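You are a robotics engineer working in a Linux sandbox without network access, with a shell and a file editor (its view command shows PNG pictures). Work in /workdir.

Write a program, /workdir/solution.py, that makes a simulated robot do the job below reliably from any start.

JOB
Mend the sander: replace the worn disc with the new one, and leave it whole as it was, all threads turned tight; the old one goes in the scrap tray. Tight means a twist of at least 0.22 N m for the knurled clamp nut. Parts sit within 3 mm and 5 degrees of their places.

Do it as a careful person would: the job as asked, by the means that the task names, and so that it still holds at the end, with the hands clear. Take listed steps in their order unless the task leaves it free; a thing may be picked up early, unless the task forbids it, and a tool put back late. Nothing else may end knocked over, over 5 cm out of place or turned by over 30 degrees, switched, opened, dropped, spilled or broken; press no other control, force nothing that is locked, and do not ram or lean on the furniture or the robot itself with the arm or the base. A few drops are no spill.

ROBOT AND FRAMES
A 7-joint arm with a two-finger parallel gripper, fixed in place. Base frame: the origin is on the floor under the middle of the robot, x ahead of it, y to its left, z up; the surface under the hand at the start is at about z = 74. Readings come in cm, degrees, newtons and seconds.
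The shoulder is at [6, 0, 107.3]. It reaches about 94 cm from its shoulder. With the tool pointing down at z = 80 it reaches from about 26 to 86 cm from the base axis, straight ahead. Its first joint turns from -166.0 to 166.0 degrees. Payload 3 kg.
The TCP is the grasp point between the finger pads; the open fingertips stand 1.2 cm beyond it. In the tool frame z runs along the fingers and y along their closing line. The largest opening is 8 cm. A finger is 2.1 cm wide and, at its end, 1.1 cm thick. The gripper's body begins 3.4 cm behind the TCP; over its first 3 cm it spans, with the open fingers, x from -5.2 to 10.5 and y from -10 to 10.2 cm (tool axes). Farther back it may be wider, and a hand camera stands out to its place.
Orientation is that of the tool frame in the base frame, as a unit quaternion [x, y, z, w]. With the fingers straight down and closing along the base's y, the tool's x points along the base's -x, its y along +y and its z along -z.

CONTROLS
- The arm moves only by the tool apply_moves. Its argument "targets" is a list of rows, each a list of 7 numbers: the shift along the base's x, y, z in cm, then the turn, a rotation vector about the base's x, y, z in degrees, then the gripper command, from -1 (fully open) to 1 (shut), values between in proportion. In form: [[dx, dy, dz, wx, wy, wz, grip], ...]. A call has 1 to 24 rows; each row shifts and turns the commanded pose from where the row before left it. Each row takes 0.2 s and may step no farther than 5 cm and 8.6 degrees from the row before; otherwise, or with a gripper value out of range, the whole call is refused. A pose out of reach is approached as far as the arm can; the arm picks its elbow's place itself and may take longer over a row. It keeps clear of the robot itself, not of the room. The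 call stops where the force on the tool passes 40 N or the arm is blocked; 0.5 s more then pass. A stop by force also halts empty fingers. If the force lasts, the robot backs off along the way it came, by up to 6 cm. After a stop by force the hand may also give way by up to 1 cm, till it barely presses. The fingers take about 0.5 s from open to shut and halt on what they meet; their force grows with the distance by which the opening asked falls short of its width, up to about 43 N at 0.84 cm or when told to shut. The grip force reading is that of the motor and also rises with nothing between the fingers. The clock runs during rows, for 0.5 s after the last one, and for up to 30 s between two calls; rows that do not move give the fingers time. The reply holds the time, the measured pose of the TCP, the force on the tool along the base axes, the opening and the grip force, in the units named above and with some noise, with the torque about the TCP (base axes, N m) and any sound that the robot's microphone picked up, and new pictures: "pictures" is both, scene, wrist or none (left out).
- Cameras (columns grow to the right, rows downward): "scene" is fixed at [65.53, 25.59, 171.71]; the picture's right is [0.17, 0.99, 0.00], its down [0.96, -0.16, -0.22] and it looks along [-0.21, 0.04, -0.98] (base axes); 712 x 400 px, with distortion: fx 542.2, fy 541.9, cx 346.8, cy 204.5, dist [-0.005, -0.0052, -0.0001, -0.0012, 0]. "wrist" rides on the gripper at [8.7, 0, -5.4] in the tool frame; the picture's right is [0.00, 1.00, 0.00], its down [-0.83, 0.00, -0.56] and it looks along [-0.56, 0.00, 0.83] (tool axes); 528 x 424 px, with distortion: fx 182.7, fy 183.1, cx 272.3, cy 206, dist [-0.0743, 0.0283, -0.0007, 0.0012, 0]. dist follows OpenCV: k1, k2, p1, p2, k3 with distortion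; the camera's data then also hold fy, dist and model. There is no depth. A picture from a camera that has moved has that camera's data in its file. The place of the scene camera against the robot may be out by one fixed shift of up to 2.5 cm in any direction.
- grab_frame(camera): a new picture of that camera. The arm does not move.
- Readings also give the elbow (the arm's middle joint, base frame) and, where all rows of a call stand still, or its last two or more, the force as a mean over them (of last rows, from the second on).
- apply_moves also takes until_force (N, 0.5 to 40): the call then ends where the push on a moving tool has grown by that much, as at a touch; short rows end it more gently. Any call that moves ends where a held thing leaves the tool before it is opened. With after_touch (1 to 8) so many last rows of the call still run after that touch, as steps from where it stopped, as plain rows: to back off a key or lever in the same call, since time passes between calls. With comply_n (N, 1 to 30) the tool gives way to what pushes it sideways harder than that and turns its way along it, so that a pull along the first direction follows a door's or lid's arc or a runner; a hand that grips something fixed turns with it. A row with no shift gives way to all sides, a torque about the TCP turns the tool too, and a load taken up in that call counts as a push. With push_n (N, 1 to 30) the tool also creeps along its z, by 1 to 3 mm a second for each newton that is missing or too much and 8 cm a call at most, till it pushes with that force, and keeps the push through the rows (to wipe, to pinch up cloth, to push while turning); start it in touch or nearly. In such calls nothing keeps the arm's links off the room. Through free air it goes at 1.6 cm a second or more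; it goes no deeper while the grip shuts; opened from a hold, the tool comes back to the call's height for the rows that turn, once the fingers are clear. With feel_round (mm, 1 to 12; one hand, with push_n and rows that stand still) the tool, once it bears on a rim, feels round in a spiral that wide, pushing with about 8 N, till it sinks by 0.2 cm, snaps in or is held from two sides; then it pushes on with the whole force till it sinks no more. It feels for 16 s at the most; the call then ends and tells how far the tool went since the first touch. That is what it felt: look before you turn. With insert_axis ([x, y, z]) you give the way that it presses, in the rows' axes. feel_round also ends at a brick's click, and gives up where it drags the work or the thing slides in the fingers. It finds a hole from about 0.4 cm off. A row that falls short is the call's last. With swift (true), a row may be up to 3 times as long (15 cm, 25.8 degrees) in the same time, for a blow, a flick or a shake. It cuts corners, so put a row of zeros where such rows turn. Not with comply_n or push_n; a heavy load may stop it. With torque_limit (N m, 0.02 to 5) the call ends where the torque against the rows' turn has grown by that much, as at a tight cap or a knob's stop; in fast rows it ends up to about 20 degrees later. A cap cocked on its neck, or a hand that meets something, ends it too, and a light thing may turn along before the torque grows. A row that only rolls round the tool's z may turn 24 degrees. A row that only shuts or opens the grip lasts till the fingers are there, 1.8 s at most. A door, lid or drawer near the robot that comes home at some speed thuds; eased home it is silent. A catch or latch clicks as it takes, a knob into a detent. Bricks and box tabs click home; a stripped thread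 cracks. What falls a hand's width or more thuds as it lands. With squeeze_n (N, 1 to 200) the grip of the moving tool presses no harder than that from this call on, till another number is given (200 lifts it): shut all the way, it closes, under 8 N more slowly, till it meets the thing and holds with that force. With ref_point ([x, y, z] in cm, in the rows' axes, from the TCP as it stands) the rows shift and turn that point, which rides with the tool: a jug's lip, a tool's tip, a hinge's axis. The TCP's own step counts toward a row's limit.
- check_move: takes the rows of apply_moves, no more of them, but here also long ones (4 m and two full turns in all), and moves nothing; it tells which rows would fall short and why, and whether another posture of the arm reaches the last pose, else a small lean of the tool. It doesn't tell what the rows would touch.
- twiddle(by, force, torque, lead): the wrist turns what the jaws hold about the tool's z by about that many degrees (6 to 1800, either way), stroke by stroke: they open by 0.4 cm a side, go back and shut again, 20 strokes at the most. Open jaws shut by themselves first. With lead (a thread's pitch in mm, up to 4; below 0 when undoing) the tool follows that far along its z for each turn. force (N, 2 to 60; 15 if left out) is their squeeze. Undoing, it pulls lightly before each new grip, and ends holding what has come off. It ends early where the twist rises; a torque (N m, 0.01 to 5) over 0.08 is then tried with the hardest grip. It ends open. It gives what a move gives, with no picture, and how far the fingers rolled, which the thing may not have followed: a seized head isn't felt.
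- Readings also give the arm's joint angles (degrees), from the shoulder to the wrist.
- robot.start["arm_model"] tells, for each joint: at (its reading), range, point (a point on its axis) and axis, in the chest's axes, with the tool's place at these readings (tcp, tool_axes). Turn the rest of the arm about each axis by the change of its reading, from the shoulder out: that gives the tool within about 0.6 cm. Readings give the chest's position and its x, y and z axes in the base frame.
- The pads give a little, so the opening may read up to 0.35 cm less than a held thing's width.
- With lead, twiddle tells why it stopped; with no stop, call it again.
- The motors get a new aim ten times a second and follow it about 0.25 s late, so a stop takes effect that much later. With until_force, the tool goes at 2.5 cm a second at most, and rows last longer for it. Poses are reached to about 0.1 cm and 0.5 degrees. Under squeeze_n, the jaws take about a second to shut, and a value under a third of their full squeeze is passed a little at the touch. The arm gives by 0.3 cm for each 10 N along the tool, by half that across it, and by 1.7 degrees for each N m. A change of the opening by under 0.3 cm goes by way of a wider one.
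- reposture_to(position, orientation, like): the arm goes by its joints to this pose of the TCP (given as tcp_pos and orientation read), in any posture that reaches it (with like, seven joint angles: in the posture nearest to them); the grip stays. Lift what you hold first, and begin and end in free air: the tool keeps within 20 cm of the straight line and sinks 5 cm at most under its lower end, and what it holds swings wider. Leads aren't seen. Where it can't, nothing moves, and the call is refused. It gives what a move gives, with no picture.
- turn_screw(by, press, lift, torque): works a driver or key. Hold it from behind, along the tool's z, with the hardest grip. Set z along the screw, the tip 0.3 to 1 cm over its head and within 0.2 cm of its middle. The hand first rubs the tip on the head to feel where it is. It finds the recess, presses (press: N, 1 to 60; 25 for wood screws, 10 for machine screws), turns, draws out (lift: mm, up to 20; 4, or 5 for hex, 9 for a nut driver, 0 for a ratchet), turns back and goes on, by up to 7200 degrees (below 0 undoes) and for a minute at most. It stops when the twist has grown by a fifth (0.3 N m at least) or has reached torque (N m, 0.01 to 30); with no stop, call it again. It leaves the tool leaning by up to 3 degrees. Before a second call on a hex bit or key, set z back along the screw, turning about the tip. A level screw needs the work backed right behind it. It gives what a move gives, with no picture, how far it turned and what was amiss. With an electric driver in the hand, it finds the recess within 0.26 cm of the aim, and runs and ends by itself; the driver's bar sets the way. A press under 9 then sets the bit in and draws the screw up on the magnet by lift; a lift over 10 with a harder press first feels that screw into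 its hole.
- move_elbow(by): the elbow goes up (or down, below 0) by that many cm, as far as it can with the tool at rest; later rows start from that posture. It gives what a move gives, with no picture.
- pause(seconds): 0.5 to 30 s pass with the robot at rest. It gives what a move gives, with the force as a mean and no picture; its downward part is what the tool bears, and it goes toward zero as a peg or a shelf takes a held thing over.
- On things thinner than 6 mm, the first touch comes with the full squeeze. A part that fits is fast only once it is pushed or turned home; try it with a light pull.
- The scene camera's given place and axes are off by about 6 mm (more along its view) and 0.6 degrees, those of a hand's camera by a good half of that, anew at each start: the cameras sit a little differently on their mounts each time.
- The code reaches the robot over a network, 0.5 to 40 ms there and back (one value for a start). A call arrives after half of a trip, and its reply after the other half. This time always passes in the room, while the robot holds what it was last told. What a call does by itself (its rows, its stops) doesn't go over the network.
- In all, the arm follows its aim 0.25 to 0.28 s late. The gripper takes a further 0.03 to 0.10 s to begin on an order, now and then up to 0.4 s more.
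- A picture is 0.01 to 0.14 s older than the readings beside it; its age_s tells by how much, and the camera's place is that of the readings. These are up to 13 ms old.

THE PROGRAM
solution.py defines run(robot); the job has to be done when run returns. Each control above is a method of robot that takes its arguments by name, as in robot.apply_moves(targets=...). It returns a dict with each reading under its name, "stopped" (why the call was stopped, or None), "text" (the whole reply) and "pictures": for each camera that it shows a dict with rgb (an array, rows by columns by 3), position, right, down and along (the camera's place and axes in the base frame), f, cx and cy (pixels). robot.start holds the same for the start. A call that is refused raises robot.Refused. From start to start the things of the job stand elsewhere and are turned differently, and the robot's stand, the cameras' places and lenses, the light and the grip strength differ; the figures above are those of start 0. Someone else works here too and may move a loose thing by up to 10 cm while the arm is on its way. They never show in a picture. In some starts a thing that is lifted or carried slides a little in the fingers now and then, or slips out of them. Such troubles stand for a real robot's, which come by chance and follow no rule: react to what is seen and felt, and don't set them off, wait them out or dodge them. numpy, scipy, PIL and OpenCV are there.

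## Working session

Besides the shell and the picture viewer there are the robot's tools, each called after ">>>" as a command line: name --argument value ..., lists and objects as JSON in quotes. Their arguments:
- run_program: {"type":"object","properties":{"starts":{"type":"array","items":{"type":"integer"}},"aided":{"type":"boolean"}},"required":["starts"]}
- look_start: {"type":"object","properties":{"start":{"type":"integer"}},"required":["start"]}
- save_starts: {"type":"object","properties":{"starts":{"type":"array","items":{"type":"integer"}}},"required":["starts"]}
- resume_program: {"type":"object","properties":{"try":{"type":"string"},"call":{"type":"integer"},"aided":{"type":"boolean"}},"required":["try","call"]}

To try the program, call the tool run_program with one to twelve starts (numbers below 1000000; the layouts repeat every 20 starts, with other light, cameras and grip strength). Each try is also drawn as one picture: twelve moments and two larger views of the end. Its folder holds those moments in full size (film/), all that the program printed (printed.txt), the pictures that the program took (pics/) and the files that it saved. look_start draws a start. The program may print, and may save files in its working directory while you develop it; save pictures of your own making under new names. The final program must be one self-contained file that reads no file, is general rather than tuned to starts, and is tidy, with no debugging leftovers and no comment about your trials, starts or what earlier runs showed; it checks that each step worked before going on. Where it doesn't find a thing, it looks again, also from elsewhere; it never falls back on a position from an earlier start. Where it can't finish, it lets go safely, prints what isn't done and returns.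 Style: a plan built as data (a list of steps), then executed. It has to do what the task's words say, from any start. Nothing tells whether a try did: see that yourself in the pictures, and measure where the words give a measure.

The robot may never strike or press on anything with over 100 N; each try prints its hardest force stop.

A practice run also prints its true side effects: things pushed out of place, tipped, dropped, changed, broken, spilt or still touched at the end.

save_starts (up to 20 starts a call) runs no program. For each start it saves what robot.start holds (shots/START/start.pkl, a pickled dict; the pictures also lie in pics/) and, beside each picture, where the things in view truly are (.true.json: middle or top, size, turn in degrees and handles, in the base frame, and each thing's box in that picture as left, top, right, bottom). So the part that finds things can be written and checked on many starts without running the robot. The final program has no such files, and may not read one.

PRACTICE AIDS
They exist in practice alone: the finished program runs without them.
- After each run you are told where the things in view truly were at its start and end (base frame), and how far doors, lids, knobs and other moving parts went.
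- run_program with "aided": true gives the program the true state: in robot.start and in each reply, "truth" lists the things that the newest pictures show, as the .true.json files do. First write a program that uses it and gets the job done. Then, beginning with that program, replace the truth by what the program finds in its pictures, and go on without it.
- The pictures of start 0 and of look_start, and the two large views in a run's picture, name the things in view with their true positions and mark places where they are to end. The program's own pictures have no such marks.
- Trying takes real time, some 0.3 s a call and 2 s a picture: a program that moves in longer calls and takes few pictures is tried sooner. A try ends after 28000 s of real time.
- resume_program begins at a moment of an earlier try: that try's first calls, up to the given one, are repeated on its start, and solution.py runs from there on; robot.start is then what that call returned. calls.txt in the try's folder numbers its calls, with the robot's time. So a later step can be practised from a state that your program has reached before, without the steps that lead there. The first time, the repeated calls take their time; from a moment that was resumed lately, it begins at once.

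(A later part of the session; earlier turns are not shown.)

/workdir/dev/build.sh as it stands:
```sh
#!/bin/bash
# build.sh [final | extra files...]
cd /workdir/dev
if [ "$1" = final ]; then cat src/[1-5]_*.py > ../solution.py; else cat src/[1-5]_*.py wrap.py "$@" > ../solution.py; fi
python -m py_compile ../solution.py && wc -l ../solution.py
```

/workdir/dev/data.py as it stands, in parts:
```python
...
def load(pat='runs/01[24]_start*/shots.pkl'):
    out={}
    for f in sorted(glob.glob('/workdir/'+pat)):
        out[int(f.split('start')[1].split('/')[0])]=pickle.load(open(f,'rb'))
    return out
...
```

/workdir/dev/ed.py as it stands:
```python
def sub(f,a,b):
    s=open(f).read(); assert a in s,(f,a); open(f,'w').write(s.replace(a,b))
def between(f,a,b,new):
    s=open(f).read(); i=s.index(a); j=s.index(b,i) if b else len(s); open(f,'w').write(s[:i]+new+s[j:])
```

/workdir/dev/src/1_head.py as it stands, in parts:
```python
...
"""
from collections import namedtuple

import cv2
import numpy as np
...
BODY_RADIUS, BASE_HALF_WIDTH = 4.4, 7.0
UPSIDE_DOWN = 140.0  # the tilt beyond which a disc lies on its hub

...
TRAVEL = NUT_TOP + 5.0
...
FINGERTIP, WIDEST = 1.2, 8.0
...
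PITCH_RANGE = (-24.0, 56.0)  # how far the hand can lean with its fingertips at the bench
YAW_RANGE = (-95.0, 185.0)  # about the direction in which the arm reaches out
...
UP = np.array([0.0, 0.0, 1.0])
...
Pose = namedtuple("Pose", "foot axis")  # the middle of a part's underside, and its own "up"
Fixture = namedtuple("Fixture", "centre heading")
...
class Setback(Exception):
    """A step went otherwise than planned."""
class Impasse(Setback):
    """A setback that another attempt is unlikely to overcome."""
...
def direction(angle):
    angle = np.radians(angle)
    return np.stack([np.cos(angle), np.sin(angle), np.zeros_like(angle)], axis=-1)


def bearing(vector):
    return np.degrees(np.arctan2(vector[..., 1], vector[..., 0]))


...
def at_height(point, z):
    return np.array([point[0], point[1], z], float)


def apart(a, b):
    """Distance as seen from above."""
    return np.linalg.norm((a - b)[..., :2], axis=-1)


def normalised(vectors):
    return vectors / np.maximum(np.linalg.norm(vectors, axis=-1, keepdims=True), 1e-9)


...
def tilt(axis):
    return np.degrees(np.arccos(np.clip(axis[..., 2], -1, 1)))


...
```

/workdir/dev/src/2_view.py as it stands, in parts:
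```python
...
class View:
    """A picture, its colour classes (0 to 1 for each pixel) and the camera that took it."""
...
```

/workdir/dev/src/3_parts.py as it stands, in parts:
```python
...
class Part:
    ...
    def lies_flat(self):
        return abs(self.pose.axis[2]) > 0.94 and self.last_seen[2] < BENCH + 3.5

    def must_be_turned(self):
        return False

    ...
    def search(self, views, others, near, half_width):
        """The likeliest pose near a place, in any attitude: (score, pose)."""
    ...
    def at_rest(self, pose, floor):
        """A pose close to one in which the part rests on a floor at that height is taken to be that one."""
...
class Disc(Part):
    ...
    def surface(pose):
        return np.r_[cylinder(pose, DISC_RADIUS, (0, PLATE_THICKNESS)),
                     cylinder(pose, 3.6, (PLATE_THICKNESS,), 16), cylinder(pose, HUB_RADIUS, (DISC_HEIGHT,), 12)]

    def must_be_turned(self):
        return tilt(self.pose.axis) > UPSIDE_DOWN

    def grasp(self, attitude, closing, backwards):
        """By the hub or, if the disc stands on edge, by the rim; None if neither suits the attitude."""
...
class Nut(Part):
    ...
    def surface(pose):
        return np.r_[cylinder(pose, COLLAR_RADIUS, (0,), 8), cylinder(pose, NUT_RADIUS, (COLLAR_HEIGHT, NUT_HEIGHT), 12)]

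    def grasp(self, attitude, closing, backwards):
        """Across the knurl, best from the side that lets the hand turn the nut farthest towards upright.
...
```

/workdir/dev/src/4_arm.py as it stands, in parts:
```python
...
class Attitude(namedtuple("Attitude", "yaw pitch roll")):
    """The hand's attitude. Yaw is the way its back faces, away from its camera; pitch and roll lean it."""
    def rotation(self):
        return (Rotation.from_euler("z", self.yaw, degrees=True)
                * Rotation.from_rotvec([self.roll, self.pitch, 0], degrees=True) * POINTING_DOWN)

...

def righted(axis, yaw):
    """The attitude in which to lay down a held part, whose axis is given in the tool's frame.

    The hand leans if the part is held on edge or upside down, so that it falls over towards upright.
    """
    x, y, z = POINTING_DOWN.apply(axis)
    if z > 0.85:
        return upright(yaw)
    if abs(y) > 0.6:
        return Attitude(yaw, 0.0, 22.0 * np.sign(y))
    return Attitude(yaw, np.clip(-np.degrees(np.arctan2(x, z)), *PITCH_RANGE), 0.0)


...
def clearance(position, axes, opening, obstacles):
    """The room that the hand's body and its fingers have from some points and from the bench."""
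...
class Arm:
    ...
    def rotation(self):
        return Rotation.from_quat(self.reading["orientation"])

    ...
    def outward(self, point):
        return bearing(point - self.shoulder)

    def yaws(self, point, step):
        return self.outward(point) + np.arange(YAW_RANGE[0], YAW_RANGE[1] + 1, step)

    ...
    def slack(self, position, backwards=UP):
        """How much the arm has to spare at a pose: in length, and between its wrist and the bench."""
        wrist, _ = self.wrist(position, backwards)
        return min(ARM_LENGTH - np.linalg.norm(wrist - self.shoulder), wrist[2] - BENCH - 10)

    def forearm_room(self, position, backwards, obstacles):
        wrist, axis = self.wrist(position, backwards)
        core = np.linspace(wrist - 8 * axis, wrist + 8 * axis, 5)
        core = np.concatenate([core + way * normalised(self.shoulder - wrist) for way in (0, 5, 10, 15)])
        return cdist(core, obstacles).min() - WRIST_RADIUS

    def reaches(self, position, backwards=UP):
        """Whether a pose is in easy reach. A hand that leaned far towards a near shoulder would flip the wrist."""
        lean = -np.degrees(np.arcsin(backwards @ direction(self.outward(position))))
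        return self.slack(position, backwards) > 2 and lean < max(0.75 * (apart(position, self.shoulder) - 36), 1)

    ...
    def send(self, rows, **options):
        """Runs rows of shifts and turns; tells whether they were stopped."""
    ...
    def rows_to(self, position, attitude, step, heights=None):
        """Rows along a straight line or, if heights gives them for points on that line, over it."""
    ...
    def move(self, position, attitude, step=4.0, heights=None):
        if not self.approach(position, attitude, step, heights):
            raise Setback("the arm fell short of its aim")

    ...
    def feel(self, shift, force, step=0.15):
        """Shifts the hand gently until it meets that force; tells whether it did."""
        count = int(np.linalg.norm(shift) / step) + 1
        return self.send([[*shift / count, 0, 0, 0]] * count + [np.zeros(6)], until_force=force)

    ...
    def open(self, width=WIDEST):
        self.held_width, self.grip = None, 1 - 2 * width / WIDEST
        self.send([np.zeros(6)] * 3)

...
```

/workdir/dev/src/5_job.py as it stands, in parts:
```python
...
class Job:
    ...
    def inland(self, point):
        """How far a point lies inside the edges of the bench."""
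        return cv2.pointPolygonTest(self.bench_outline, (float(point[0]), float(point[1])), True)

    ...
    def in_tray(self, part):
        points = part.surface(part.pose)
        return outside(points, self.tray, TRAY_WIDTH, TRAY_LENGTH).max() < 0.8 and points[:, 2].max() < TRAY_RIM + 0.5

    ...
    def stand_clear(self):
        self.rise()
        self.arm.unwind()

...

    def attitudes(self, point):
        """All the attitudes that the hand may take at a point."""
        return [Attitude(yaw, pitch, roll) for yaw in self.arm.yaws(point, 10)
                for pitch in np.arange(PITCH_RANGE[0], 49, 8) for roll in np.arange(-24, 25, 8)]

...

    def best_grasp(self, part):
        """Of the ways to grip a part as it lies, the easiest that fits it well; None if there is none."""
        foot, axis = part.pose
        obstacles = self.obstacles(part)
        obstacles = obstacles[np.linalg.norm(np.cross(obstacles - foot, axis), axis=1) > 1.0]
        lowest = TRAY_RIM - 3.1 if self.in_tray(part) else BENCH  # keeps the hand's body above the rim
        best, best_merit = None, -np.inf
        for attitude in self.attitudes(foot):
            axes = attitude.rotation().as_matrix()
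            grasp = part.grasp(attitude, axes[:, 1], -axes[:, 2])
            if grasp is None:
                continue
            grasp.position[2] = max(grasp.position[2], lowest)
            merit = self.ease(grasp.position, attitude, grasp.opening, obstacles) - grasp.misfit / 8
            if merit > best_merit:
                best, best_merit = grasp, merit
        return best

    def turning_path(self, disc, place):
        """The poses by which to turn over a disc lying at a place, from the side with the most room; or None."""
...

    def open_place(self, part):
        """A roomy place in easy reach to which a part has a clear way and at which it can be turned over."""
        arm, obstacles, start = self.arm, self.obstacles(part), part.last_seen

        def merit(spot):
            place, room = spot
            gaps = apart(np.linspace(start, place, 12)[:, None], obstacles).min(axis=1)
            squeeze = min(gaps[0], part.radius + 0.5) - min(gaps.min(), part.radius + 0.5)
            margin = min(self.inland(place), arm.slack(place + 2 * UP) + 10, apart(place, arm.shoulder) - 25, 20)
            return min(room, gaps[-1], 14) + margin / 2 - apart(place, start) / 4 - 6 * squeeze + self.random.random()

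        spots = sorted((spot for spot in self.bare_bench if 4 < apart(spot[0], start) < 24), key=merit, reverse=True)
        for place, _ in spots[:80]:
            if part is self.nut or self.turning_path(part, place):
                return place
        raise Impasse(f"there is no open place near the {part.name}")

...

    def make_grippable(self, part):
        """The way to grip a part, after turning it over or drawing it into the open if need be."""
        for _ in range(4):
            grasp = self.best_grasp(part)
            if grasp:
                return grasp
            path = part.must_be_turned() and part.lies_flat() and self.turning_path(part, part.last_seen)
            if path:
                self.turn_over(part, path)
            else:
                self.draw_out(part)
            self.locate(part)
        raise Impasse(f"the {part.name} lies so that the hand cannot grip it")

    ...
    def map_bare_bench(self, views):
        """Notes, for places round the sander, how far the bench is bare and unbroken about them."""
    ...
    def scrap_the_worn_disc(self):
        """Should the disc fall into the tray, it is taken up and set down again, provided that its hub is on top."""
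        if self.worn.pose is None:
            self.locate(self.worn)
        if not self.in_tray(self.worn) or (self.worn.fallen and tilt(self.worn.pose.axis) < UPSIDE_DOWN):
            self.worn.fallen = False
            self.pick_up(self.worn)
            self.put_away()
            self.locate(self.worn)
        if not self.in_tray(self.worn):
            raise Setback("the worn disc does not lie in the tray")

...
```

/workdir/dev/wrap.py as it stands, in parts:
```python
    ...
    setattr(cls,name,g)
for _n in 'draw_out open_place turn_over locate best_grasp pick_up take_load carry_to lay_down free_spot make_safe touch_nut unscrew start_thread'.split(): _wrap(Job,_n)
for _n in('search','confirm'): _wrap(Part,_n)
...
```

```bash
cd /workdir/dev/src; cat > /tmp/e.py <<'EOF'
exec(open('../ed.py').read())
between('5_job.py','    def attitudes(','    def best_grasp(','''    def attitudes(self, point, yaw_step, lean_step):
        """The attitudes that the hand may take at a point."""
        return [Attitude(yaw, pitch, roll) for yaw in self.arm.yaws(point, yaw_step)
                for pitch in np.arange(PITCH_RANGE[0], 49, lean_step) for roll in np.arange(-24, 25, lean_step)]

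    def ease(self, position, attitude, opening, obstacles, finger_room):
        """How well a pose suits the hand, by its room and its lean; -inf if it does not fit or is out of reach."""
        axes = attitude.rotation().as_matrix()
        backwards = -axes[:, 2]
        if not all(self.arm.reaches(position + way * backwards, backwards) for way in (0, 14)):
            return -np.inf
        body, fingers = clearance(position, axes, opening, obstacles)
        if body < 0.2 or fingers < finger_room or self.arm.forearm_room(position, backwards, obstacles) < 2:
            return -np.inf
        return (min(body, 2.5) + 2 * min(fingers, 0.25) + min(fingers, 1.5) - np.sqrt(tilt(backwards)) / 2.5
                - abs(attitude.yaw - self.arm.outward(position) - np.mean(YAW_RANGE)) / 300)

''')
sub('5_job.py','for attitude in self.attitudes(foot):','for attitude in self.attitudes(foot, 10, 8):')
sub('5_job.py','self.ease(grasp.position, attitude, grasp.opening, obstacles) -','self.ease(grasp.position, attitude, grasp.opening, obstacles, -0.2) -')
between('5_job.py','    def open_place(','    def make_grippable(','''    def open_places(self, part):
        """Roomy places in easy reach to which a part has a clear way, a near and a far one in each direction, best first."""
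        arm, obstacles, start, best = self.arm, self.obstacles(part), part.last_seen, {}
        for place, room in self.bare_bench:
            distance = apart(place, start)
            if not 4 < distance < 24:
                continue
            gaps = apart(np.linspace(start, place, 12)[:, None], obstacles).min(axis=1)
            squeeze = min(gaps[0], part.radius + 0.5) - min(gaps.min(), part.radius + 0.5)
            margin = min(self.inland(place), arm.slack(place + 2 * UP) + 10, apart(place, arm.shoulder) - 25, 20)
            merit = min(room, gaps[-1], 14) + margin / 2 - distance / 4 - 4 * squeeze + self.random.random()
            sector = bearing(place - start) // 15, distance > 12
            if squeeze < 2 and self.inland(place) > part.radius:
                best[sector] = max(best.get(sector, (-np.inf,)), (merit, *place))
        places = [np.array(place) for _, *place in sorted(best.values(), reverse=True)]
        return sorted(places, key=lambda place: part.must_be_turned() and not self.turning_path(part, place))

    def drawing_path(self, part):
        """How shut fingers can bring a part into the open: (where their tips begin, their shift, the attitude).

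        They press on the part if it lies flat, and push it from behind if not.
        """
        (foot, axis), points, obstacles = part.pose, part.surface(part.pose), self.obstacles(part)
        for place in self.open_places(part):
            shift = at_height(place - part.last_seen, 0)
            if part.lies_flat():
                tips, near = foot + part.height * axis * (axis[2] > 0) - 0.2 * part.radius * normalised(shift), obstacles
            else:
                tips, near = points[(points @ shift).argmin()] - 3.0 * normalised(shift) - 0.8 * UP, np.r_[obstacles, points]
            way = [(tips, FINGERTIP, near), (tips, FINGERTIP + 2.5, near)]
            way += [(point, FINGERTIP, obstacles) for point in np.linspace(tips + shift, tips, 8, endpoint=False)]
            best, best_ease = None, -np.inf
            for attitude in self.attitudes(tips, 20, 12):
                eases = (self.ease(point + back * attitude.backwards(), attitude, 0.0, things, 0.8) for point, back, things in way)
                eases = list(takewhile(lambda ease: ease > best_ease, eases))
                if len(eases) == len(way):
                    best, best_ease = attitude, min(eases)
            if best:
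                return tips, shift, best
        return None

    def draw_out(self, part):
        arm, flat = self.arm, part.lies_flat()
        path, part.pose = not self.in_tray(part) and self.drawing_path(part), None
        if not path:
            raise Impasse(f"the {part.name} lies so that the hand cannot get at it")
        tips, shift, attitude = path
        backwards = attitude.backwards()
        self.stand_clear()
        arm.grip = 1.0
        arm.move(at_height(tips + 10 * backwards, max(tips[2] + 10, TRAVEL)), attitude)
        for back in (10, FINGERTIP + 4):
            arm.move(tips + back * backwards, attitude, step=3.0)
        if arm.feel(-(5 if flat else 4) * backwards, force=2) != flat:
            raise Setback(f"the {part.name} does not lie as it seemed to")
        arm.send(arm.rows_to(arm.position + shift, attitude, 0.9), until_force=20, **({"push_n": 3} if flat else {}))
        part.last_seen = arm.position + (0 if flat else part.radius + 1) * normalised(shift)

''')
sub('1_head.py','from collections import namedtuple\n','from collections import namedtuple\nfrom itertools import takewhile\n')
EOF
python /tmp/e.py; cd ..; python - <<'EOF'
exec(open('ed.py').read())
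sub('wrap.py',"'draw_out open_place turn_over","'draw_out drawing_path turn_over")
EOF
cat > t10.py <<'EOF'
# offline: drawing_path for given poses
import sys,time,pickle,numpy as np
sys.path.insert(0,'/workdir'); exec(''.join(open(f'/workdir/dev/src/{f}').read() for f in '1_head.py 2_view.py 3_parts.py 4_arm.py 5_job.py'.split()))
np.set_printoptions(precision=1,suppress=True)
class R: start={'chest position':[0,0,107.3],'tcp_pos':[30,30,110],'orientation':[0,1,0,0],'joint angles':[0]*7}
def job_for(run):
    d=pickle.load(open(f'/workdir/runs/{run}/rec.pkl','rb')); s=d['searches'][-1]; j=Job(R)
    j.sander=Fixture(*s['sander']); j.tray=Fixture(*s['tray'])
    vs=[View(x['pic'],s['datum'],s['mount'],np.array(x['tcp'])+Rotation.from_quat(x['quat']).apply([1.05,0,1.2])) for x in d['shots'] if x['cam']=='wrist'][:5]
    j.map_bare_bench(vs); T=s['truth']
    j.nut.place(Pose(at_height(T['knur']['centre'],74),UP)); j.new.place(Pose(at_height(T['new ']['centre'],74),UP))
    views=[View(x['pic'],s['datum'],s['mount'],np.array(x['tcp'])+Rotation.from_quat(x['quat']).apply([1.05,0,1.2])) for x in (d['shots'][i] for i in s['shots'])]
    sc,p=j.worn.search(views,s['others'],s['near'],18); j.worn.place(j.worn.at_rest(p,74)); return j
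if __name__=='__main__':
  for run in sys.argv[1:]:
    j=job_for(run); t=time.process_time(); pl=j.open_places(j.worn); t1=time.process_time()
    print(run,'disc',j.worn.last_seen,'tilt %.0f'%tilt(j.worn.pose.axis),'tray',j.tray.centre,'%.0f'%j.tray.heading,'places',len(pl),'%.1fs'%(t1-t)); print('  ',j.drawing_path(j.worn),'%.1fs'%(time.process_time()-t1))
EOF
python t10.py 060_start115 060_start120 060_start118 060_start121 058_start105 058_start111 058_start112 058_start102 058_start107
```

```text
060_start115 disc [ 49.3 -20.3  77.8] tilt 133 tray [ 49.2 -31.1  74. ] 91 places 12 0.4s
   (array([ 41.3, -19.4,  77.1]), array([ 6.7, -0.7,  0. ]), Attitude(yaw=np.float64(76.19753728074717), pitch=np.float64(12.0), roll=np.int64(0))) 2.3s
060_start120 disc [63.7 28.1 77.8] tilt 134 tray [70.8 19.8 74. ] 134 places 14 0.2s
   (array([57.4, 23.2, 77.1]), array([4.2, 3.9, 0. ]), Attitude(yaw=np.float64(109.2696046564192), pitch=np.float64(0.0), roll=np.int64(-12))) 0.6s
060_start118 disc [81.7 37.4 74.6] tilt 0 tray [69.5 28.  74. ] 134 places 25 0.2s
   None 5.0s
060_start121 disc [71.9 56.  74.6] tilt 0 tray [65.9 31.7 74. ] 135 places 42 0.3s
   None 6.3s
058_start105 disc [61.2 32.1 77.6] tilt 138 tray [68.2 22.6 74. ] 130 places 13 0.3s
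   (array([56.3, 25.8, 77. ]), array([3.1, 3.5, 0. ]), Attitude(yaw=np.float64(112.13682972923306), pitch=np.float64(0.0), roll=np.int64(-12))) 0.6s
058_start111 disc [49.3 36.9 78.6] tilt 67 tray [58.1 18.3 74. ] 134 places 48 0.4s
   (array([56.4, 33.5, 76.9]), array([-4. ,  1.6,  0. ]), Attitude(yaw=np.float64(178.58274516811497), pitch=np.float64(-12.0), roll=np.int64(12))) 0.8s
058_start112 disc [53.8 27.3 80.3] tilt 176 tray [58.7 17.6 74. ] 134 places 15 5.0s
   (array([59. , 33.4, 79.9]), array([-4.6, -4.8,  0. ]), Attitude(yaw=np.float64(157.22374399010815), pitch=np.float64(0.0), roll=np.int64(0))) 10.4s
058_start102 disc [66.5 62.6 76.2] tilt 180 tray [63.1 27.6 74. ] 135 places 44 13.5s
   None 17.3s
058_start107 disc [52.3 55.3 76.2] tilt 180 tray [62.5 28.3 74. ] 137 places 22 5.8s
   (array([52.7, 54.3, 76.8]), array([-7.5, 17.9,  0. ]), Attitude(yaw=np.float64(234.33150480953816), pitch=np.float64(12.0), roll=np.int64(0))) 6.6s
```

```bash
cd /workdir/dev/src; cat > /tmp/e.py <<'EOF'
exec(open('../ed.py').read())
sub('1_head.py','UPSIDE_DOWN = 140.0  # the tilt beyond which a disc lies on its hub','UPSIDE_DOWN = 120.0  # the tilt beyond which a disc has its hub underneath')
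sub('5_job.py','''            shift = at_height(place - part.last_seen, 0)
            if part.lies_flat():
                tips, near = foot + part.height * axis * (axis[2] > 0) - 0.2 * part.radius * normalised(shift), obstacles
            else:
                tips, near = points[(points @ shift).argmin()] - 3.0 * normalised(shift) - 0.8 * UP, np.r_[obstacles, points]
''','''            shift = at_height(place - part.last_seen, 0)
            ahead = normalised(shift)
            if part.lies_flat():
                tips, near = foot + part.height * axis * (axis[2] > 0) - 0.2 * part.radius * ahead, obstacles
            else:
                tips, near = points[(points @ ahead).argmin()] - 3.0 * ahead - 0.8 * UP, np.r_[obstacles, points]
                shift += 2.0 * ahead
''')
sub('5_job.py','(self.worn.fallen and tilt(self.worn.pose.axis) < UPSIDE_DOWN)','(self.worn.fallen and not self.worn.must_be_turned())')
EOF
python /tmp/e.py; cd ..; cat > /tmp/t.py <<'EOF'
exec(open('/workdir/dev/t10.py').read().split("if __name__")[0])
for run in ('060_start115','060_start120'):
    j=job_for(run); s=j.worn.last_seen; h=j.sander.heading
    print(run,[ (round(float((p-s)@direction(h)),1),round(float((p-s)@direction(h+90)),1)) for p in j.open_places(j.worn)])
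    print(j.drawing_path(j.worn))
EOF
python /tmp/t.py
```

```text
060_start115 [(-1.3, 22.7), (0.7, 22.7), (-1.3, 10.7), (-7.3, 22.7), (-1.3, -13.3), (0.7, -13.3), (-5.3, -13.3), (-1.3, 4.7), (0.7, 4.7), (-1.3, -5.3), (0.7, -5.3), (-3.3, -11.3)]
(array([ 41.3, -19.4,  77.1]), array([ 8.7, -0.9,  0. ]), Attitude(yaw=np.float64(76.19753728074717), pitch=np.float64(12.0), roll=np.int64(0)))
060_start120 [(-1.0, -12.7), (0.4, -14.1), (-3.9, -12.7), (0.1, 5.7), (-1.3, 4.3), (-0.2, 22.7), (-1.2, -4.2), (-3.1, 22.6), (-1.4, 7.1), (0.3, -5.6), (-1.1, -7.0), (1.5, 4.3), (1.7, -4.2), (-5.8, 19.8)]
(array([69.3, 33.8, 77.7]), array([-11.2, -11.5,   0. ]), Attitude(yaw=np.float64(153.08368560392762), pitch=np.float64(0.0), roll=np.int64(0)))
```

```bash
cd /workdir/dev/src; cat > /tmp/e.py <<'EOF'
exec(open('../ed.py').read())
between('5_job.py','    def attitudes(','    def ease(','')
sub('4_arm.py','def righted(','''def attitudes(yaws, lean_step):
    return [Attitude(yaw, pitch, roll) for yaw in yaws
            for pitch in np.arange(PITCH_RANGE[0], 49, lean_step) for roll in np.arange(-24, 25, lean_step)]


def righted(''')
sub('5_job.py','self.attitudes(foot, 10, 8)','attitudes(self.arm.yaws(foot, 10), 8)')
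sub('5_job.py','''            best, best_ease = None, -np.inf
            for attitude in self.attitudes(tips, 20, 12):
''','''            yaws, best, best_ease = self.arm.yaws(tips + shift / 2, 30)[:-1], None, -np.inf
            for attitude in attitudes(yaws + (bearing(ahead) - yaws[0]) % 30, 8):
''')
sub('5_job.py','self.inland(place) > part.radius:','self.inland(place) > part.radius + 3:')
EOF
python /tmp/e.py; cd ..; python /tmp/t.py; python t10.py 058_start105 058_start111 058_start112 058_start107; ./build.sh x19.py
```

```text
060_start115 [(-1.3, 22.7), (0.7, 22.7), (-1.3, 10.7), (-7.3, 22.7), (-1.3, 4.7), (0.7, 4.7), (-1.3, -5.3), (0.7, -5.3), (-3.3, -9.3)]
(array([ 57.1, -18.7,  76.8]), array([-7.3, -1. ,  0. ]), Attitude(yaw=np.float64(97.64810468462295), pitch=np.float64(0.0), roll=np.int64(8)))
060_start120 [(0.1, 5.7), (-1.3, 4.3), (-0.2, 22.7), (-1.2, -4.2), (-3.1, 22.6), (-1.4, 7.1), (0.3, -5.6), (-1.1, -7.0), (1.5, 4.3), (1.7, -4.2), (-5.8, 19.8)]
(array([57.4, 23.2, 77.1]), array([5.6, 5.3, 0. ]), Attitude(yaw=np.float64(133.31655665871392), pitch=np.float64(0.0), roll=np.int64(-8)))
058_start105 disc [61.2 32.1 77.6] tilt 138 tray [68.2 22.6 74. ] 130 places 12 2.5s
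   (array([54.6, 27.6, 77. ]), array([6.7, 4.7, 0. ]), Attitude(yaw=np.float64(124.72022975753731), pitch=np.float64(0.0), roll=np.int64(0))) 2.8s
058_start111 disc [49.3 36.9 78.6] tilt 67 tray [58.1 18.3 74. ] 134 places 48 0.4s
   (array([51.6, 30. , 79.9]), array([-0. , 19.6,  0. ]), Attitude(yaw=np.float64(180.12490343368827), pitch=np.float64(-8.0), roll=np.int64(0))) 2.8s
058_start112 disc [53.8 27.3 80.3] tilt 176 tray [58.7 17.6 74. ] 134 places 15 4.0s
   (array([59. , 33.4, 79.9]), array([-6. , -6.2,  0. ]), Attitude(yaw=np.float64(135.9715487003501), pitch=np.float64(0.0), roll=np.int64(0))) 8.9s
058_start107 disc [52.3 55.3 76.2] tilt 180 tray [62.5 28.3 74. ] 137 places 22 5.2s
   (array([53.3, 55.5, 76.8]), array([-17.5,  -4.1,   0. ]), Attitude(yaw=np.float64(223.2586743326335), pitch=np.float64(0.0), roll=np.int64(16))) 6.5s
1530 ../solution.py
```

```bash
cd /workdir/dev; cat > /tmp/t.py <<'EOF'
exec(open('/workdir/dev/t10.py').read().split("if __name__")[0])
for run in ('060_start115','060_start120'):
    j=job_for(run); part=j.worn; points=part.surface(part.pose); obs=j.obstacles(part); h=j.sander.heading
    place=part.last_seen+14*direction(h+90)-0.5*direction(h)
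    shift=at_height(place-part.last_seen,0); ahead=normalised(shift); tips=points[(points@ahead).argmin()]-3*ahead-0.8*UP; shift+=2*ahead
    print(run,'outward',j.arm.outward(tips),'ahead',bearing(ahead),'top',points[:,2].max())
    for att in (Attitude(bearing(ahead)+90,0,0),Attitude(bearing(ahead)+90,0,-8),Attitude(bearing(ahead)+90,0,8)):
        b=att.backwards(); print(att.roll,b)
        for p,o in [(tips,np.r_[obs,points])]+[(p,obs) for p in np.linspace(tips,tips+shift,4)]:
            q=p+1.2*b; print('   ',q,np.array(clearance(q,att.rotation().as_matrix(),0,o)),'%.1f'%j.arm.forearm_room(q,b,o),j.arm.reaches(q,b),j.arm.reaches(q+14*b,b))
EOF
python /tmp/t.py
```

```text
060_start115 outward -30.346157107420936 ahead 2.045408488887213 top 81.88164409302134
0 [0. 0. 1.]
    [ 41.3 -20.7  77.6] [-0.9  0.6] 11.0 True True
    [ 41.3 -20.7  77.6] [1.  1.9] 11.0 True True
    [ 46.6 -20.5  77.6] [1. 2.] 7.9 True True
    [ 52.  -20.3  77.6] [1. 2.] 5.9 True True
    [ 57.3 -20.1  77.6] [1.  2.1] 5.7 True True
-8 [-0.1 -0.   1. ]
    [ 41.1 -20.7  77.5] [0.2 1. ] 11.7 False False
    [ 41.1 -20.7  77.5] [0.6 1.9] 11.7 False False
    [ 46.5 -20.5  77.5] [-0.1  1.9] 8.9 True False
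    [ 51.8 -20.3  77.5] [-0.3  2. ] 6.1 True True
    [ 57.1 -20.1  77.5] [-0.3  2.1] 4.7 True True
8 [0.1 0.  1. ]
    [ 41.5 -20.7  77.5] [-2.1  0.3] 9.4 True True
    [ 41.5 -20.7  77.5] [-0.4  1.9] 9.4 True True
    [ 46.8 -20.5  77.5] [-0.4  2. ] 7.0 True True
    [ 52.1 -20.3  77.5] [0. 2.] 6.0 True True
    [ 57.5 -20.1  77.5] [0.8 2.1] 6.9 True True
060_start120 outward 23.3440089629595 ahead 46.045408488887205 top 81.78676775290884
0 [0. 0. 1.]
    [58.1 22.5 77.5] [-0.9  0.6] 11.5 True True
    [58.1 22.5 77.5] [0.9 1.9] 11.5 True True
    [61.8 26.3 77.5] [0.9 2.1] 8.3 True True
    [65.5 30.2 77.5] [0.9 2.3] 6.0 True True
    [69.2 34.  77.5] [0.9 2.3] 5.7 True True
-8 [-0.1 -0.1  1. ]
    [58.  22.4 77.5] [0.2 1. ] 12.1 True True
    [58.  22.4 77.5] [0.5 1.9] 12.1 True True
    [61.7 26.2 77.5] [-0.2  2.1] 9.4 True True
    [65.4 30.  77.5] [-0.4  2.1] 6.2 True True
    [69.1 33.9 77.5] [-0.5  2.1] 4.5 True True
8 [0.1 0.1 1. ]
    [58.2 22.6 77.5] [-2.   0.3] 10.0 True True
    [58.2 22.6 77.5] [-0.4  1.9] 10.0 True True
    [61.9 26.4 77.5] [-0.4  2.1] 7.3 True True
    [65.6 30.3 77.5] [0.  2.1] 6.1 True True
    [69.3 34.1 77.5] [0.8 2.1] 6.8 True True
```

```bash
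cd /workdir/dev/src; cat > /tmp/e.py <<'EOF'
exec(open('../ed.py').read())
sub('5_job.py','''                tips, near = points[(points @ ahead).argmin()] - 3.0 * ahead - 0.8 * UP, np.r_[obstacles, points]
                shift += 2.0 * ahead
''','''                behind = ((part.last_seen - points) @ ahead).max() + 3.0
                tips, near, shift = part.last_seen - behind * ahead - 0.1 * UP, np.r_[obstacles, points], shift + 2.0 * ahead
''')
EOF
python /tmp/e.py; cd ..; python t10.py 060_start115 060_start120 058_start105 058_start111 058_start112; ./build.sh x19.py
```

```text
060_start115 disc [ 49.3 -20.3  77.8] tilt 133 tray [ 49.2 -31.1  74. ] 91 places 9 2.0s
   (array([ 41.3, -20.7,  77.7]), array([24.7,  1.4,  0. ]), Attitude(yaw=np.float64(93.25115865441296), pitch=np.float64(0.0), roll=np.int64(0))) 2.3s
060_start120 disc [63.7 28.1 77.8] tilt 134 tray [70.8 19.8 74. ] 134 places 11 2.2s
   (array([57.9, 22.7, 77.7]), array([5.6, 5.3, 0. ]), Attitude(yaw=np.float64(133.31655665871392), pitch=np.float64(0.0), roll=np.int64(0))) 2.6s
058_start105 disc [61.2 32.1 77.6] tilt 138 tray [68.2 22.6 74. ] 130 places 12 2.6s
   (array([54.6, 27.5, 77.5]), array([6.7, 4.7, 0. ]), Attitude(yaw=np.float64(124.72022975753733), pitch=np.float64(0.0), roll=np.int64(0))) 2.9s
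058_start111 disc [49.3 36.9 78.6] tilt 67 tray [58.1 18.3 74. ] 134 places 48 0.2s
   (array([56.7, 34. , 78.5]), array([-5.9,  2.3,  0. ]), Attitude(yaw=np.float64(188.48693595082483), pitch=np.float64(-16.0), roll=np.int64(16))) 0.8s
058_start112 disc [53.8 27.3 80.3] tilt 176 tray [58.7 17.6 74. ] 134 places 15 3.2s
   (array([48.2, 21.7, 80.2]), array([14.8, 14.6,  0. ]), Attitude(yaw=np.float64(134.65840008083998), pitch=np.float64(0.0), roll=np.int64(0))) 4.1s
1530 ../solution.py
```

>>> run_program --starts '[102,103,104,106,107,110,112,113,115,118,120,121]' --aided true

```text
start 102: the program ran to its end; ended at 387 s after 228 calls; force stops 0; side effects: none; picture: runs/061_start102/film.png
truly, at the start (base frame, cm): new disc middle [34.0, 50.3, 75.4], turned -169.0 degrees; knurled clamp nut middle [48.8, 43.1, 87.1], turned -45.0 degrees; worn disc middle [48.8, 43.1, 84.8], turned -45.0 degrees; scrap tray top [62.2, 28.3, 74.4], turned -45.0 degrees
truly, at the end (base frame, cm): new disc middle [34.0, 50.3, 75.4], turned -169.0 degrees; knurled clamp nut middle [46.6, 61.3, 74.9], turned -42.0 degrees; worn disc middle [62.8, 27.3, 75.8], turned 85.0 degrees; scrap tray top [62.7, 27.7, 74.4], turned -45.0 degrees; scrap tray middle [62.7, 27.7, 77.0], turned -45.0 degrees; yellow plug middle [89.4, 3.2, 74.7], turned 44.0 degrees; red plug middle [86.6, -3.9, 74.7], turned 44.0 degrees; blue plug middle [80.2, -7.4, 74.7], turned 44.0 degrees
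H 3.6 -> at 11.7 -9.6 z 79.0 tilt 90 T1.0 | no draw | no draw | no draw STUCK at 21.1 -0.9 z 75.8 tilt 180 ['the worn disc lies so that t', 'the worn disc lies so that t', 'the worn disc lies so that t']
Done: the new disc is on, the nut is tight and the worn disc is in the scrap tray.

start 103: the program ran to its end; ended at 465 s after 274 calls; force stops 0; side effects: head disc worn is still touched; picture: runs/061_start103/film.png
truly, at the start (base frame, cm): new disc middle [38.6, 40.3, 75.4], turned 37.0 degrees; knurled clamp nut middle [48.8, 29.0, 87.1], turned -45.0 degrees; worn disc middle [48.8, 29.0, 84.8], turned -45.0 degrees; scrap tray top [62.2, 14.1, 74.4], turned -45.0 degrees; scrap tray middle [62.2, 14.1, 77.0], turned -45.0 degrees
truly, at the end (base frame, cm): new disc middle [38.6, 40.3, 75.4], turned 37.0 degrees; worn disc middle [68.0, 35.3, 75.4], turned -170.0 degrees; scrap tray top [64.3, 11.5, 74.4], turned -53.0 degrees; scrap tray middle [64.3, 11.5, 77.0], turned -53.0 degrees
H 5.4 -> at 11.9 0.8 z 77.2 tilt 136 T2.1 | drawn to 10.3 11.2 z 75.4 tilt 180 T2.2 OK ['the worn disc is not where i']
Done: the new disc is on, the nut is tight and the worn disc is in the scrap tray.

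start 104: the program ran to its end; ended at 383 s after 223 calls; force stops 0; side effects: none; picture: runs/061_start104/film.png
truly, at the start (base frame, cm): new disc middle [19.0, 46.7, 75.4], turned -130.0 degrees; knurled clamp nut middle [38.2, 39.6, 87.1], turned -45.0 degrees; worn disc middle [38.2, 39.6, 84.8], turned -45.0 degrees; scrap tray top [51.6, 24.7, 74.4], turned -45.0 degrees
truly, at the end (base frame, cm): new disc middle [19.0, 46.7, 75.4], turned -130.0 degrees; knurled clamp nut middle [46.4, 59.6, 74.9], turned -46.0 degrees; worn disc middle [51.2, 25.5, 75.8], turned 57.0 degrees; scrap tray top [52.4, 23.9, 74.4], turned -49.0 degrees; scrap tray middle [52.4, 23.9, 77.0], turned -49.0 degrees; yellow plug middle [78.8, -0.3, 74.7], turned 44.0 degrees
H 2.4 -> at 11.1 5.8 z 78.8 tilt 96 T1.4 | no draw | no draw | no draw STUCK at 19.2 -1.1 z 75.8 tilt 180 ['the worn disc lies so that t', 'the worn disc lies so that t', 'the worn disc lies so that t']
Done: the new disc is on, the nut is tight and the worn disc is in the scrap tray.

start 106: the program ran to its end; ended at 322 s after 162 calls; force stops 0; side effects: head disc worn was dropped, not set down; picture: runs/061_start106/film.png
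truly, at the start (base frame, cm): new disc middle [47.7, 48.0, 75.4], turned -28.0 degrees; knurled clamp nut middle [55.9, 36.1, 87.1], turned -45.0 degrees; worn disc middle [55.9, 36.1, 84.8], turned -45.0 degrees; scrap tray top [69.3, 21.2, 74.4], turned -45.0 degrees; scrap tray middle [69.3, 21.2, 77.0], turned -45.0 degrees
truly, at the end (base frame, cm):

start 107: the program ran to its end; ended at 322 s after 163 calls; force stops 0; side effects: head disc worn was dropped, not set down; picture: runs/061_start107/film.png
truly, at the start (base frame, cm): new disc middle [41.6, 59.4, 75.4], turned -2.0 degrees; knurled clamp nut middle [48.8, 43.1, 87.1], turned -45.0 degrees; worn disc middle [48.8, 43.1, 84.8], turned -45.0 degrees; scrap tray top [62.2, 28.3, 74.4], turned -45.0 degrees
truly, at the end (base frame, cm): new disc middle [41.6, 59.4, 75.4], turned -2.0 degrees; knurled clamp nut middle [56.7, 57.0, 74.9], turned -11.0 degrees; worn disc middle [43.7, 73.0, 75.4], turned -86.0 degrees; scrap tray top [62.2, 28.3, 74.4], turned -45.0 degrees

start 110: the program ran to its end; ended at 391 s after 222 calls; force stops 0; side effects: head disc worn is still touched; picture: runs/061_start110/film.png
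truly, at the start (base frame, cm): new disc middle [35.7, 60.5, 75.4], turned 157.0 degrees; knurled clamp nut middle [45.3, 46.7, 87.1], turned -45.0 degrees; worn disc middle [45.3, 46.7, 84.8], turned -45.0 degrees; scrap tray top [58.7, 31.8, 74.4], turned -45.0 degrees
truly, at the end (base frame, cm): new disc middle [35.7, 60.5, 75.4], turned 157.0 degrees; knurled clamp nut middle [47.2, 64.8, 74.9], turned -2.0 degrees; worn disc middle [63.7, 30.8, 75.8], turned 14.0 degrees; scrap tray top [61.5, 29.4, 74.4], turned -51.0 degrees; scrap tray middle [61.5, 29.4, 77.0], turned -51.0 degrees; blue plug middle [76.7, -3.9, 74.7], turned 44.0 degrees
H 6.0 -> at 11.5 0.5 z 78.0 tilt 37 T3.0 OK ['the worn disc is not where i']
Done: the new disc is on, the nut is tight and the worn disc is in the scrap tray.

start 112: the program ran to its end; ended at 751 s after 469 calls; force stops 2, the hardest at 40 N; side effects: head disc worn is still touched; picture: runs/061_start112/film.png
truly, at the start (base frame, cm): new disc middle [22.7, 42.0, 75.4], turned -105.0 degrees; knurled clamp nut middle [45.2, 32.5, 87.1], turned -45.0 degrees; worn disc middle [45.2, 32.5, 84.8], turned -45.0 degrees; scrap tray top [58.7, 17.7, 74.4], turned -45.0 degrees; scrap tray middle [58.7, 17.7, 77.0], turned -45.0 degrees
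truly, at the end (base frame, cm): new disc middle [22.7, 42.0, 75.4], turned -105.0 degrees; knurled clamp nut middle [51.3, 50.5, 74.9], turned -52.0 degrees; worn disc middle [60.0, 16.5, 75.8], turned -92.0 degrees; scrap tray top [60.2, 16.1, 74.4], turned -47.0 degrees; scrap tray middle [60.2, 16.1, 77.0], turned -47.0 degrees; yellow plug middle [85.9, -7.4, 74.7], turned 44.0 degrees
H 7.4 -> at 6.6 -12.1 z 75.4 tilt 0 T1.7 OK 
S 6.6 -> at 0.2 22.1 z 75.4 tilt 180 T1.7 OK 
H 4.6 -> at 9.5 -3.8 z 78.0 tilt 37 T1.8 OK ['the worn disc is not where i']
H 3.5 -> at 10.2 3.0 z 78.0 tilt 37 T2.3 OK 
Done: the new disc is on, the nut is tight and the worn disc is in the scrap tray.

start 113: the program ran to its end; ended at 292 s after 157 calls; force stops 0; side effects: head disc worn is still touched; picture: runs/061_start113/film.png
truly, at the start (base frame, cm): new disc middle [34.8, 51.1, 75.4], turned -89.0 degrees; knurled clamp nut middle [48.8, 43.1, 87.1], turned -45.0 degrees; worn disc middle [48.8, 43.1, 84.8], turned -45.0 degrees; scrap tray top [62.2, 28.3, 74.4], turned -45.0 degrees; scrap tray middle [62.2, 28.3, 77.0], turned -45.0 degrees
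truly, at the end (base frame, cm): new disc middle [34.8, 51.1, 75.4], turned -89.0 degrees; knurled clamp nut middle [48.9, 63.2, 74.9], turned -44.0 degrees; worn disc middle [56.7, 34.6, 75.9], turned -83.0 degrees; scrap tray top [65.0, 25.2, 74.4], turned -46.0 degrees; scrap tray middle [65.0, 25.2, 77.0], turned -46.0 degrees
H 2.8 -> at 11.8 -0.9 z 75.9 tilt 6 T4.4 OK 
Done: the new disc is on, the nut is tight and the worn disc is in the scrap tray.

start 115: the program ran to its end; ended at 949 s after 658 calls; force stops 0; side effects: none; picture: runs/061_start115/film.png
truly, at the start (base frame, cm): new disc middle [37.5, -4.9, 75.4], turned 76.0 degrees; knurled clamp nut middle [50.0, -9.0, 87.1], turned -90.0 degrees; worn disc middle [50.0, -9.0, 84.8], turned -90.0 degrees; scrap tray top [49.0, -29.0, 74.4], turned -90.0 degrees
truly, at the end (base frame, cm): new disc middle [37.5, -4.9, 75.4], turned 76.0 degrees; knurled clamp nut middle [62.0, 2.9, 74.9], turned -26.0 degrees; scrap tray top [49.0, -29.0, 74.4], turned -90.0 degrees; ring plate middle [50.5, 71.0, 74.5], turned -86.0 degrees
H 3.6 -> at 52.1 42.1 z 75.4 tilt 0 T1.0 STUCK at 52.1 42.1 z 75.4 tilt 0 ['the worn disc is not to be s', 'the worn disc is not to be s', 'the worn disc is not to be s']
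Done: the new disc is on, the nut is tight and the worn disc is in the scrap tray.

start 118: the program ran to its end; ended at 376 s after 189 calls; force stops 0; side effects: head disc worn was dropped, not set down; picture: runs/061_start118/film.png
truly, at the start (base frame, cm): new disc middle [48.1, 60.1, 75.4], turned 55.0 degrees; knurled clamp nut middle [55.9, 43.1, 87.1], turned -45.0 degrees; worn disc middle [55.9, 43.1, 84.8], turned -45.0 degrees; scrap tray top [69.3, 28.3, 74.4], turned -45.0 degrees
truly, at the end (base frame, cm): new disc middle [48.1, 60.1, 75.4], turned 55.0 degrees; knurled clamp nut middle [35.7, 44.9, 74.9], turned -43.0 degrees; worn disc middle [68.9, 59.5, 75.4], turned -36.0 degrees; scrap tray top [69.3, 28.3, 74.4], turned -45.0 degrees; scrap tray middle [69.3, 28.3, 77.0], turned -45.0 degrees
H 3.9 -> at -2.7 20.8 z 75.4 tilt 180 T0.6 | no draw | no draw | no draw STUCK at -2.7 20.8 z 75.4 tilt 180 ['the worn disc lies so that t', 'the worn disc lies so that t', 'the worn disc lies so that t']
Done: the new disc is on, the nut is tight and the worn disc is in the scrap tray.

start 120: the program ran to its end; ended at 564 s after 335 calls; force stops 0; side effects: head disc worn was dropped, not set down; picture: runs/061_start120/film.png
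truly, at the start (base frame, cm): new disc middle [48.7, 47.2, 75.4], turned -78.0 degrees; knurled clamp nut middle [55.9, 36.1, 87.1], turned -45.0 degrees; worn disc middle [55.9, 36.1, 84.8], turned -45.0 degrees; scrap tray top [69.3, 21.2, 74.4], turned -45.0 degrees
truly, at the end (base frame, cm): new disc middle [48.7, 47.2, 75.4], turned -78.0 degrees; knurled clamp nut middle [59.7, 52.0, 74.9], turned 14.0 degrees; worn disc middle [71.4, 56.6, 75.4], turned 96.0 degrees; scrap tray top [69.3, 21.2, 74.4], turned -45.0 degrees; scrap tray middle [69.3, 21.2, 77.0], turned -45.0 degrees
S 3.6 -> at -1.4 10.4 z 75.9 tilt 7 T0.7 OK 
S 5.6 -> at -0.5 24.4 z 75.4 tilt 0 T0.7 | drawn to -4.5 23.8 z 75.4 tilt 0 T0.7 | drawn to -3.3 24.6 z 75.4 tilt 0 T0.7 | drawn to -7.3 23.7 z 75.4 tilt 0 T0.7 | drawn to -4.0 25.4 z 75.4 tilt 0 T0.7 | no draw | no draw STUCK at -4.0 25.4 z 75.4 tilt 0 ['the worn disc lies so that t', 'the worn disc lies so that t', 'the worn disc lies so that t']
Done: the new disc is on, the nut is tight and the worn disc is in the scrap tray.

start 121: the program ran to its end; ended at 379 s after 189 calls; force stops 0; side effects: head disc worn was dropped, not set down; picture: runs/061_start121/film.png
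truly, at the start (base frame, cm): new disc middle [52.7, 65.9, 75.4], turned 55.0 degrees; knurled clamp nut middle [52.3, 46.7, 87.1], turned -45.0 degrees; worn disc middle [52.3, 46.7, 84.8], turned -45.0 degrees; scrap tray top [65.8, 31.8, 74.4], turned -45.0 degrees; scrap tray middle [65.8, 31.8, 77.0], turned -45.0 degrees
truly, at the end (base frame, cm): new disc middle [52.7, 65.9, 75.4], turned 55.0 degrees; knurled clamp nut middle [32.2, 48.9, 74.9], turned -39.0 degrees; worn disc middle [61.5, 42.8, 78.0], turned -89.0 degrees; scrap tray top [66.6, 31.0, 74.4], turned -46.0 degrees; scrap tray middle [66.6, 31.0, 77.0], turned -46.0 degrees
H 6.3 -> at 9.3 3.6 z 78.0 tilt 38 T1.8 | no draw | no draw | no draw STUCK at 9.3 3.6 z 78.0 tilt 38 ['the worn disc lies so that t', 'the worn disc lies so that t', 'the worn disc lies so that t']
Done: the new disc is on, the nut is tight and the worn disc is in the scrap tray.
```

```bash
cd /workdir/runs; for d in 106 107; do echo "== $d"; tail -22 061_start$d/log.txt | cut -c1-190; done
```

```text
== 106
                                                        ~~~~~~~~^^^^^^^^^^^^^^^^^^
  File "solution.py", line 1394, in perform
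    action(job)
    ~~~~~~^^^^^
  File "solution.py", line 1498, in _get
    job.pick_up(job.worn)
    ~~~~~~~~~~~^^^^^^^^^^
  File "solution.py", line 1459, in g
    r=f(s,*a,**k)
  File "solution.py", line 1040, in pick_up
    grasp = self.make_grippable(part)
  File "solution.py", line 1029, in make_grippable
    self.draw_out(part)
    ~~~~~~~~~~~~~^^^^^^
  File "solution.py", line 1507, in _draw
    try: _do(job,part); job.rise(); _out.append(_out.pop()+' | drawn to '+_see()[3:]+_tr()) if _out else None
                                                                                     ~~~^^
  File "solution.py", line 1495, in _tr
    return ' T%.1f'%apart(np.array(_T['scra']['centre']),_S['job'].on_axis(0)+20*direction(_S['job'].sander.heading))
                                   ~~~~~~~~~~^^^^^^^^^^
KeyError: 'centre'

== 107
                                                        ~~~~~~~~^^^^^^^^^^^^^^^^^^
  File "solution.py", line 1394, in perform
    action(job)
    ~~~~~~^^^^^
  File "solution.py", line 1498, in _get
    job.pick_up(job.worn)
    ~~~~~~~~~~~^^^^^^^^^^
  File "solution.py", line 1459, in g
    r=f(s,*a,**k)
  File "solution.py", line 1040, in pick_up
    grasp = self.make_grippable(part)
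  File "solution.py", line 1029, in make_grippable
    self.draw_out(part)
    ~~~~~~~~~~~~~^^^^^^
  File "solution.py", line 1507, in _draw
    try: _do(job,part); job.rise(); _out.append(_out.pop()+' | drawn to '+_see()[3:]+_tr()) if _out else None
                                                                                     ~~~^^
  File "solution.py", line 1495, in _tr
    return ' T%.1f'%apart(np.array(_T['scra']['centre']),_S['job'].on_axis(0)+20*direction(_S['job'].sander.heading))
                                   ~~~~~~~~~~^^^^^^^^^^
KeyError: 'centre'
```

```bash
cd /workdir/runs; grep -h "passed" -B6 061_start112/log.txt | sed -E 's/^ +//' | cut -c1-170; for d in 121 118; do echo "== $d"; grep -E "search|best_grasp|drawing|!!" 061_start$d/log.txt | sed -E 's/^ +//' | cut -c1-170 | head -8; done
```

```text
search . . [48.48 29.33 92.  ] 18 #302 t 505 -> (0.79,Pose([49.65 24.08 76.96] tilt 39 az -87)) centre [49.69 23.19 78.05] TRUE [49.4, 23.2, 78.0] tilt 37
search . . [49.66 23.71 77.41] 18 #316 t 521 -> (0.57,Pose([49.45 24.08 76.84] tilt 37 az -89)) centre [49.47 23.23 77.95] TRUE [49.4, 23.2, 78.0] tilt 37
fit_tray 7 [59.71 16.84 74.  ] -> (array([59.69, 16.94, 74.  ]), np.float64(134.5))
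best_grasp worn disc #316 t 521 -> ([49.48 22.41 79.02],(-65.98,16.00,8),7.00,4.40,16.39)
confirm . . #318 t 526 -> Pose([49.45 24.08 76.84] tilt 37 az -89) centre [49.47 23.23 77.95] TRUE [49.4, 23.2, 78.0] tilt 37
confirm . . #320 t 527 -> Pose([49.44 24.1  76.84] tilt 37 az -89) centre [49.45 23.25 77.95] TRUE [49.4, 23.2, 78.0] tilt 37
#328 t 537.5 [49.69, 22.54, 79.17] w 4.18 F [0.0, -2.3, 2.2] T 0.01 stopped in row 1: the force on the tool passed its limit at 40 N (the readings are from after the stop
--
locate worn disc #446 t 719
search . . [60.05 16.46 74.98] 18 #460 t 734 -> (0.68,Pose([60.01 16.6  73.92] tilt 1 az 114)) centre [59.99 16.63 75.32] TRUE [60.1, 16.5, 75.8] tilt 0
fit_tray 7 [60.02 16.5  74.  ] -> (array([60.41, 16.11, 74.  ]), np.float64(133.2))
best_grasp worn disc #460 t 734 -> ([59.98 16.66 76.9 ],(92.09,0.00,0),7.00,4.40,1.21)
confirm . . #462 t 742 -> Pose([60.11 16.7  73.92] tilt 1 az 114) centre [60.09 16.73 75.32] TRUE [60.1, 16.5, 75.8] tilt 0
confirm . . #464 t 744 -> Pose([60.05 16.76 73.92] tilt 1 az 114) centre [60.04 16.79 75.32] TRUE [60.1, 16.5, 75.8] tilt 0
#468 t 749.8 [60.05, 16.85, 76.91] w 4.51 F [0.2, 0.7, -0.6] T 0.02 stopped in row 1: the force on the tool passed its limit at 40 N (the readings are from after the stop
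== 121
best_grasp worn disc #105 t 217 -> ([52.33 46.69 86.15],(90.23,0.00,0),7.00,4.40,0.00)
pick_up worn disc #126 t 244 !! the worn disc lies so that the hand cannot get at it
search . . [56.94 42.3  91.98] 18 #140 t 259 -> (0.84,Pose([60.66 42.69 76.96] tilt 38 az 9)) centre [61.51 42.83 78.07] TRUE [61.5, 42.8, 78.0] tilt 38
search . . [61.01 42.75 77.42] 18 #154 t 275 -> (0.62,Pose([60.67 42.67 76.96] tilt 37 az 10)) centre [61.51 42.81 78.07] TRUE [61.5, 42.8, 78.0] tilt 38
best_grasp worn disc #154 t 275
draw_out worn disc #155 t 275 !! the worn disc lies so that the hand cannot get at it
drawing_path worn disc #155 t 275
pick_up worn disc #156 t 301 !! the worn disc lies so that the hand cannot get at it
== 118
best_grasp worn disc #107 t 218 -> ([55.86 43.12 86.15],(85.85,0.00,0),7.00,4.40,0.00)
pick_up worn disc #126 t 242 !! the worn disc lies so that the hand cannot get at it
search . . [58.61 40.33 91.97] 18 #140 t 257 -> (0.79,Pose([68.93 59.53 76.56] tilt 179 az -66)) centre [68.94 59.5  75.16] TRUE [68.9, 59.5, 75.4] tilt 180
search . . [68.93 59.52 75.99] 18 #154 t 274 -> (0.81,Pose([68.84 59.55 76.55] tilt 177 az -149)) centre [68.78 59.52 75.15] TRUE [68.9, 59.5, 75.4] tilt 180
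best_grasp worn disc #154 t 274
draw_out worn disc #155 t 274 !! the worn disc lies so that the hand cannot get at it
drawing_path worn disc #155 t 274
pick_up worn disc #156 t 299 !! the worn disc lies so that the hand cannot get at it
```

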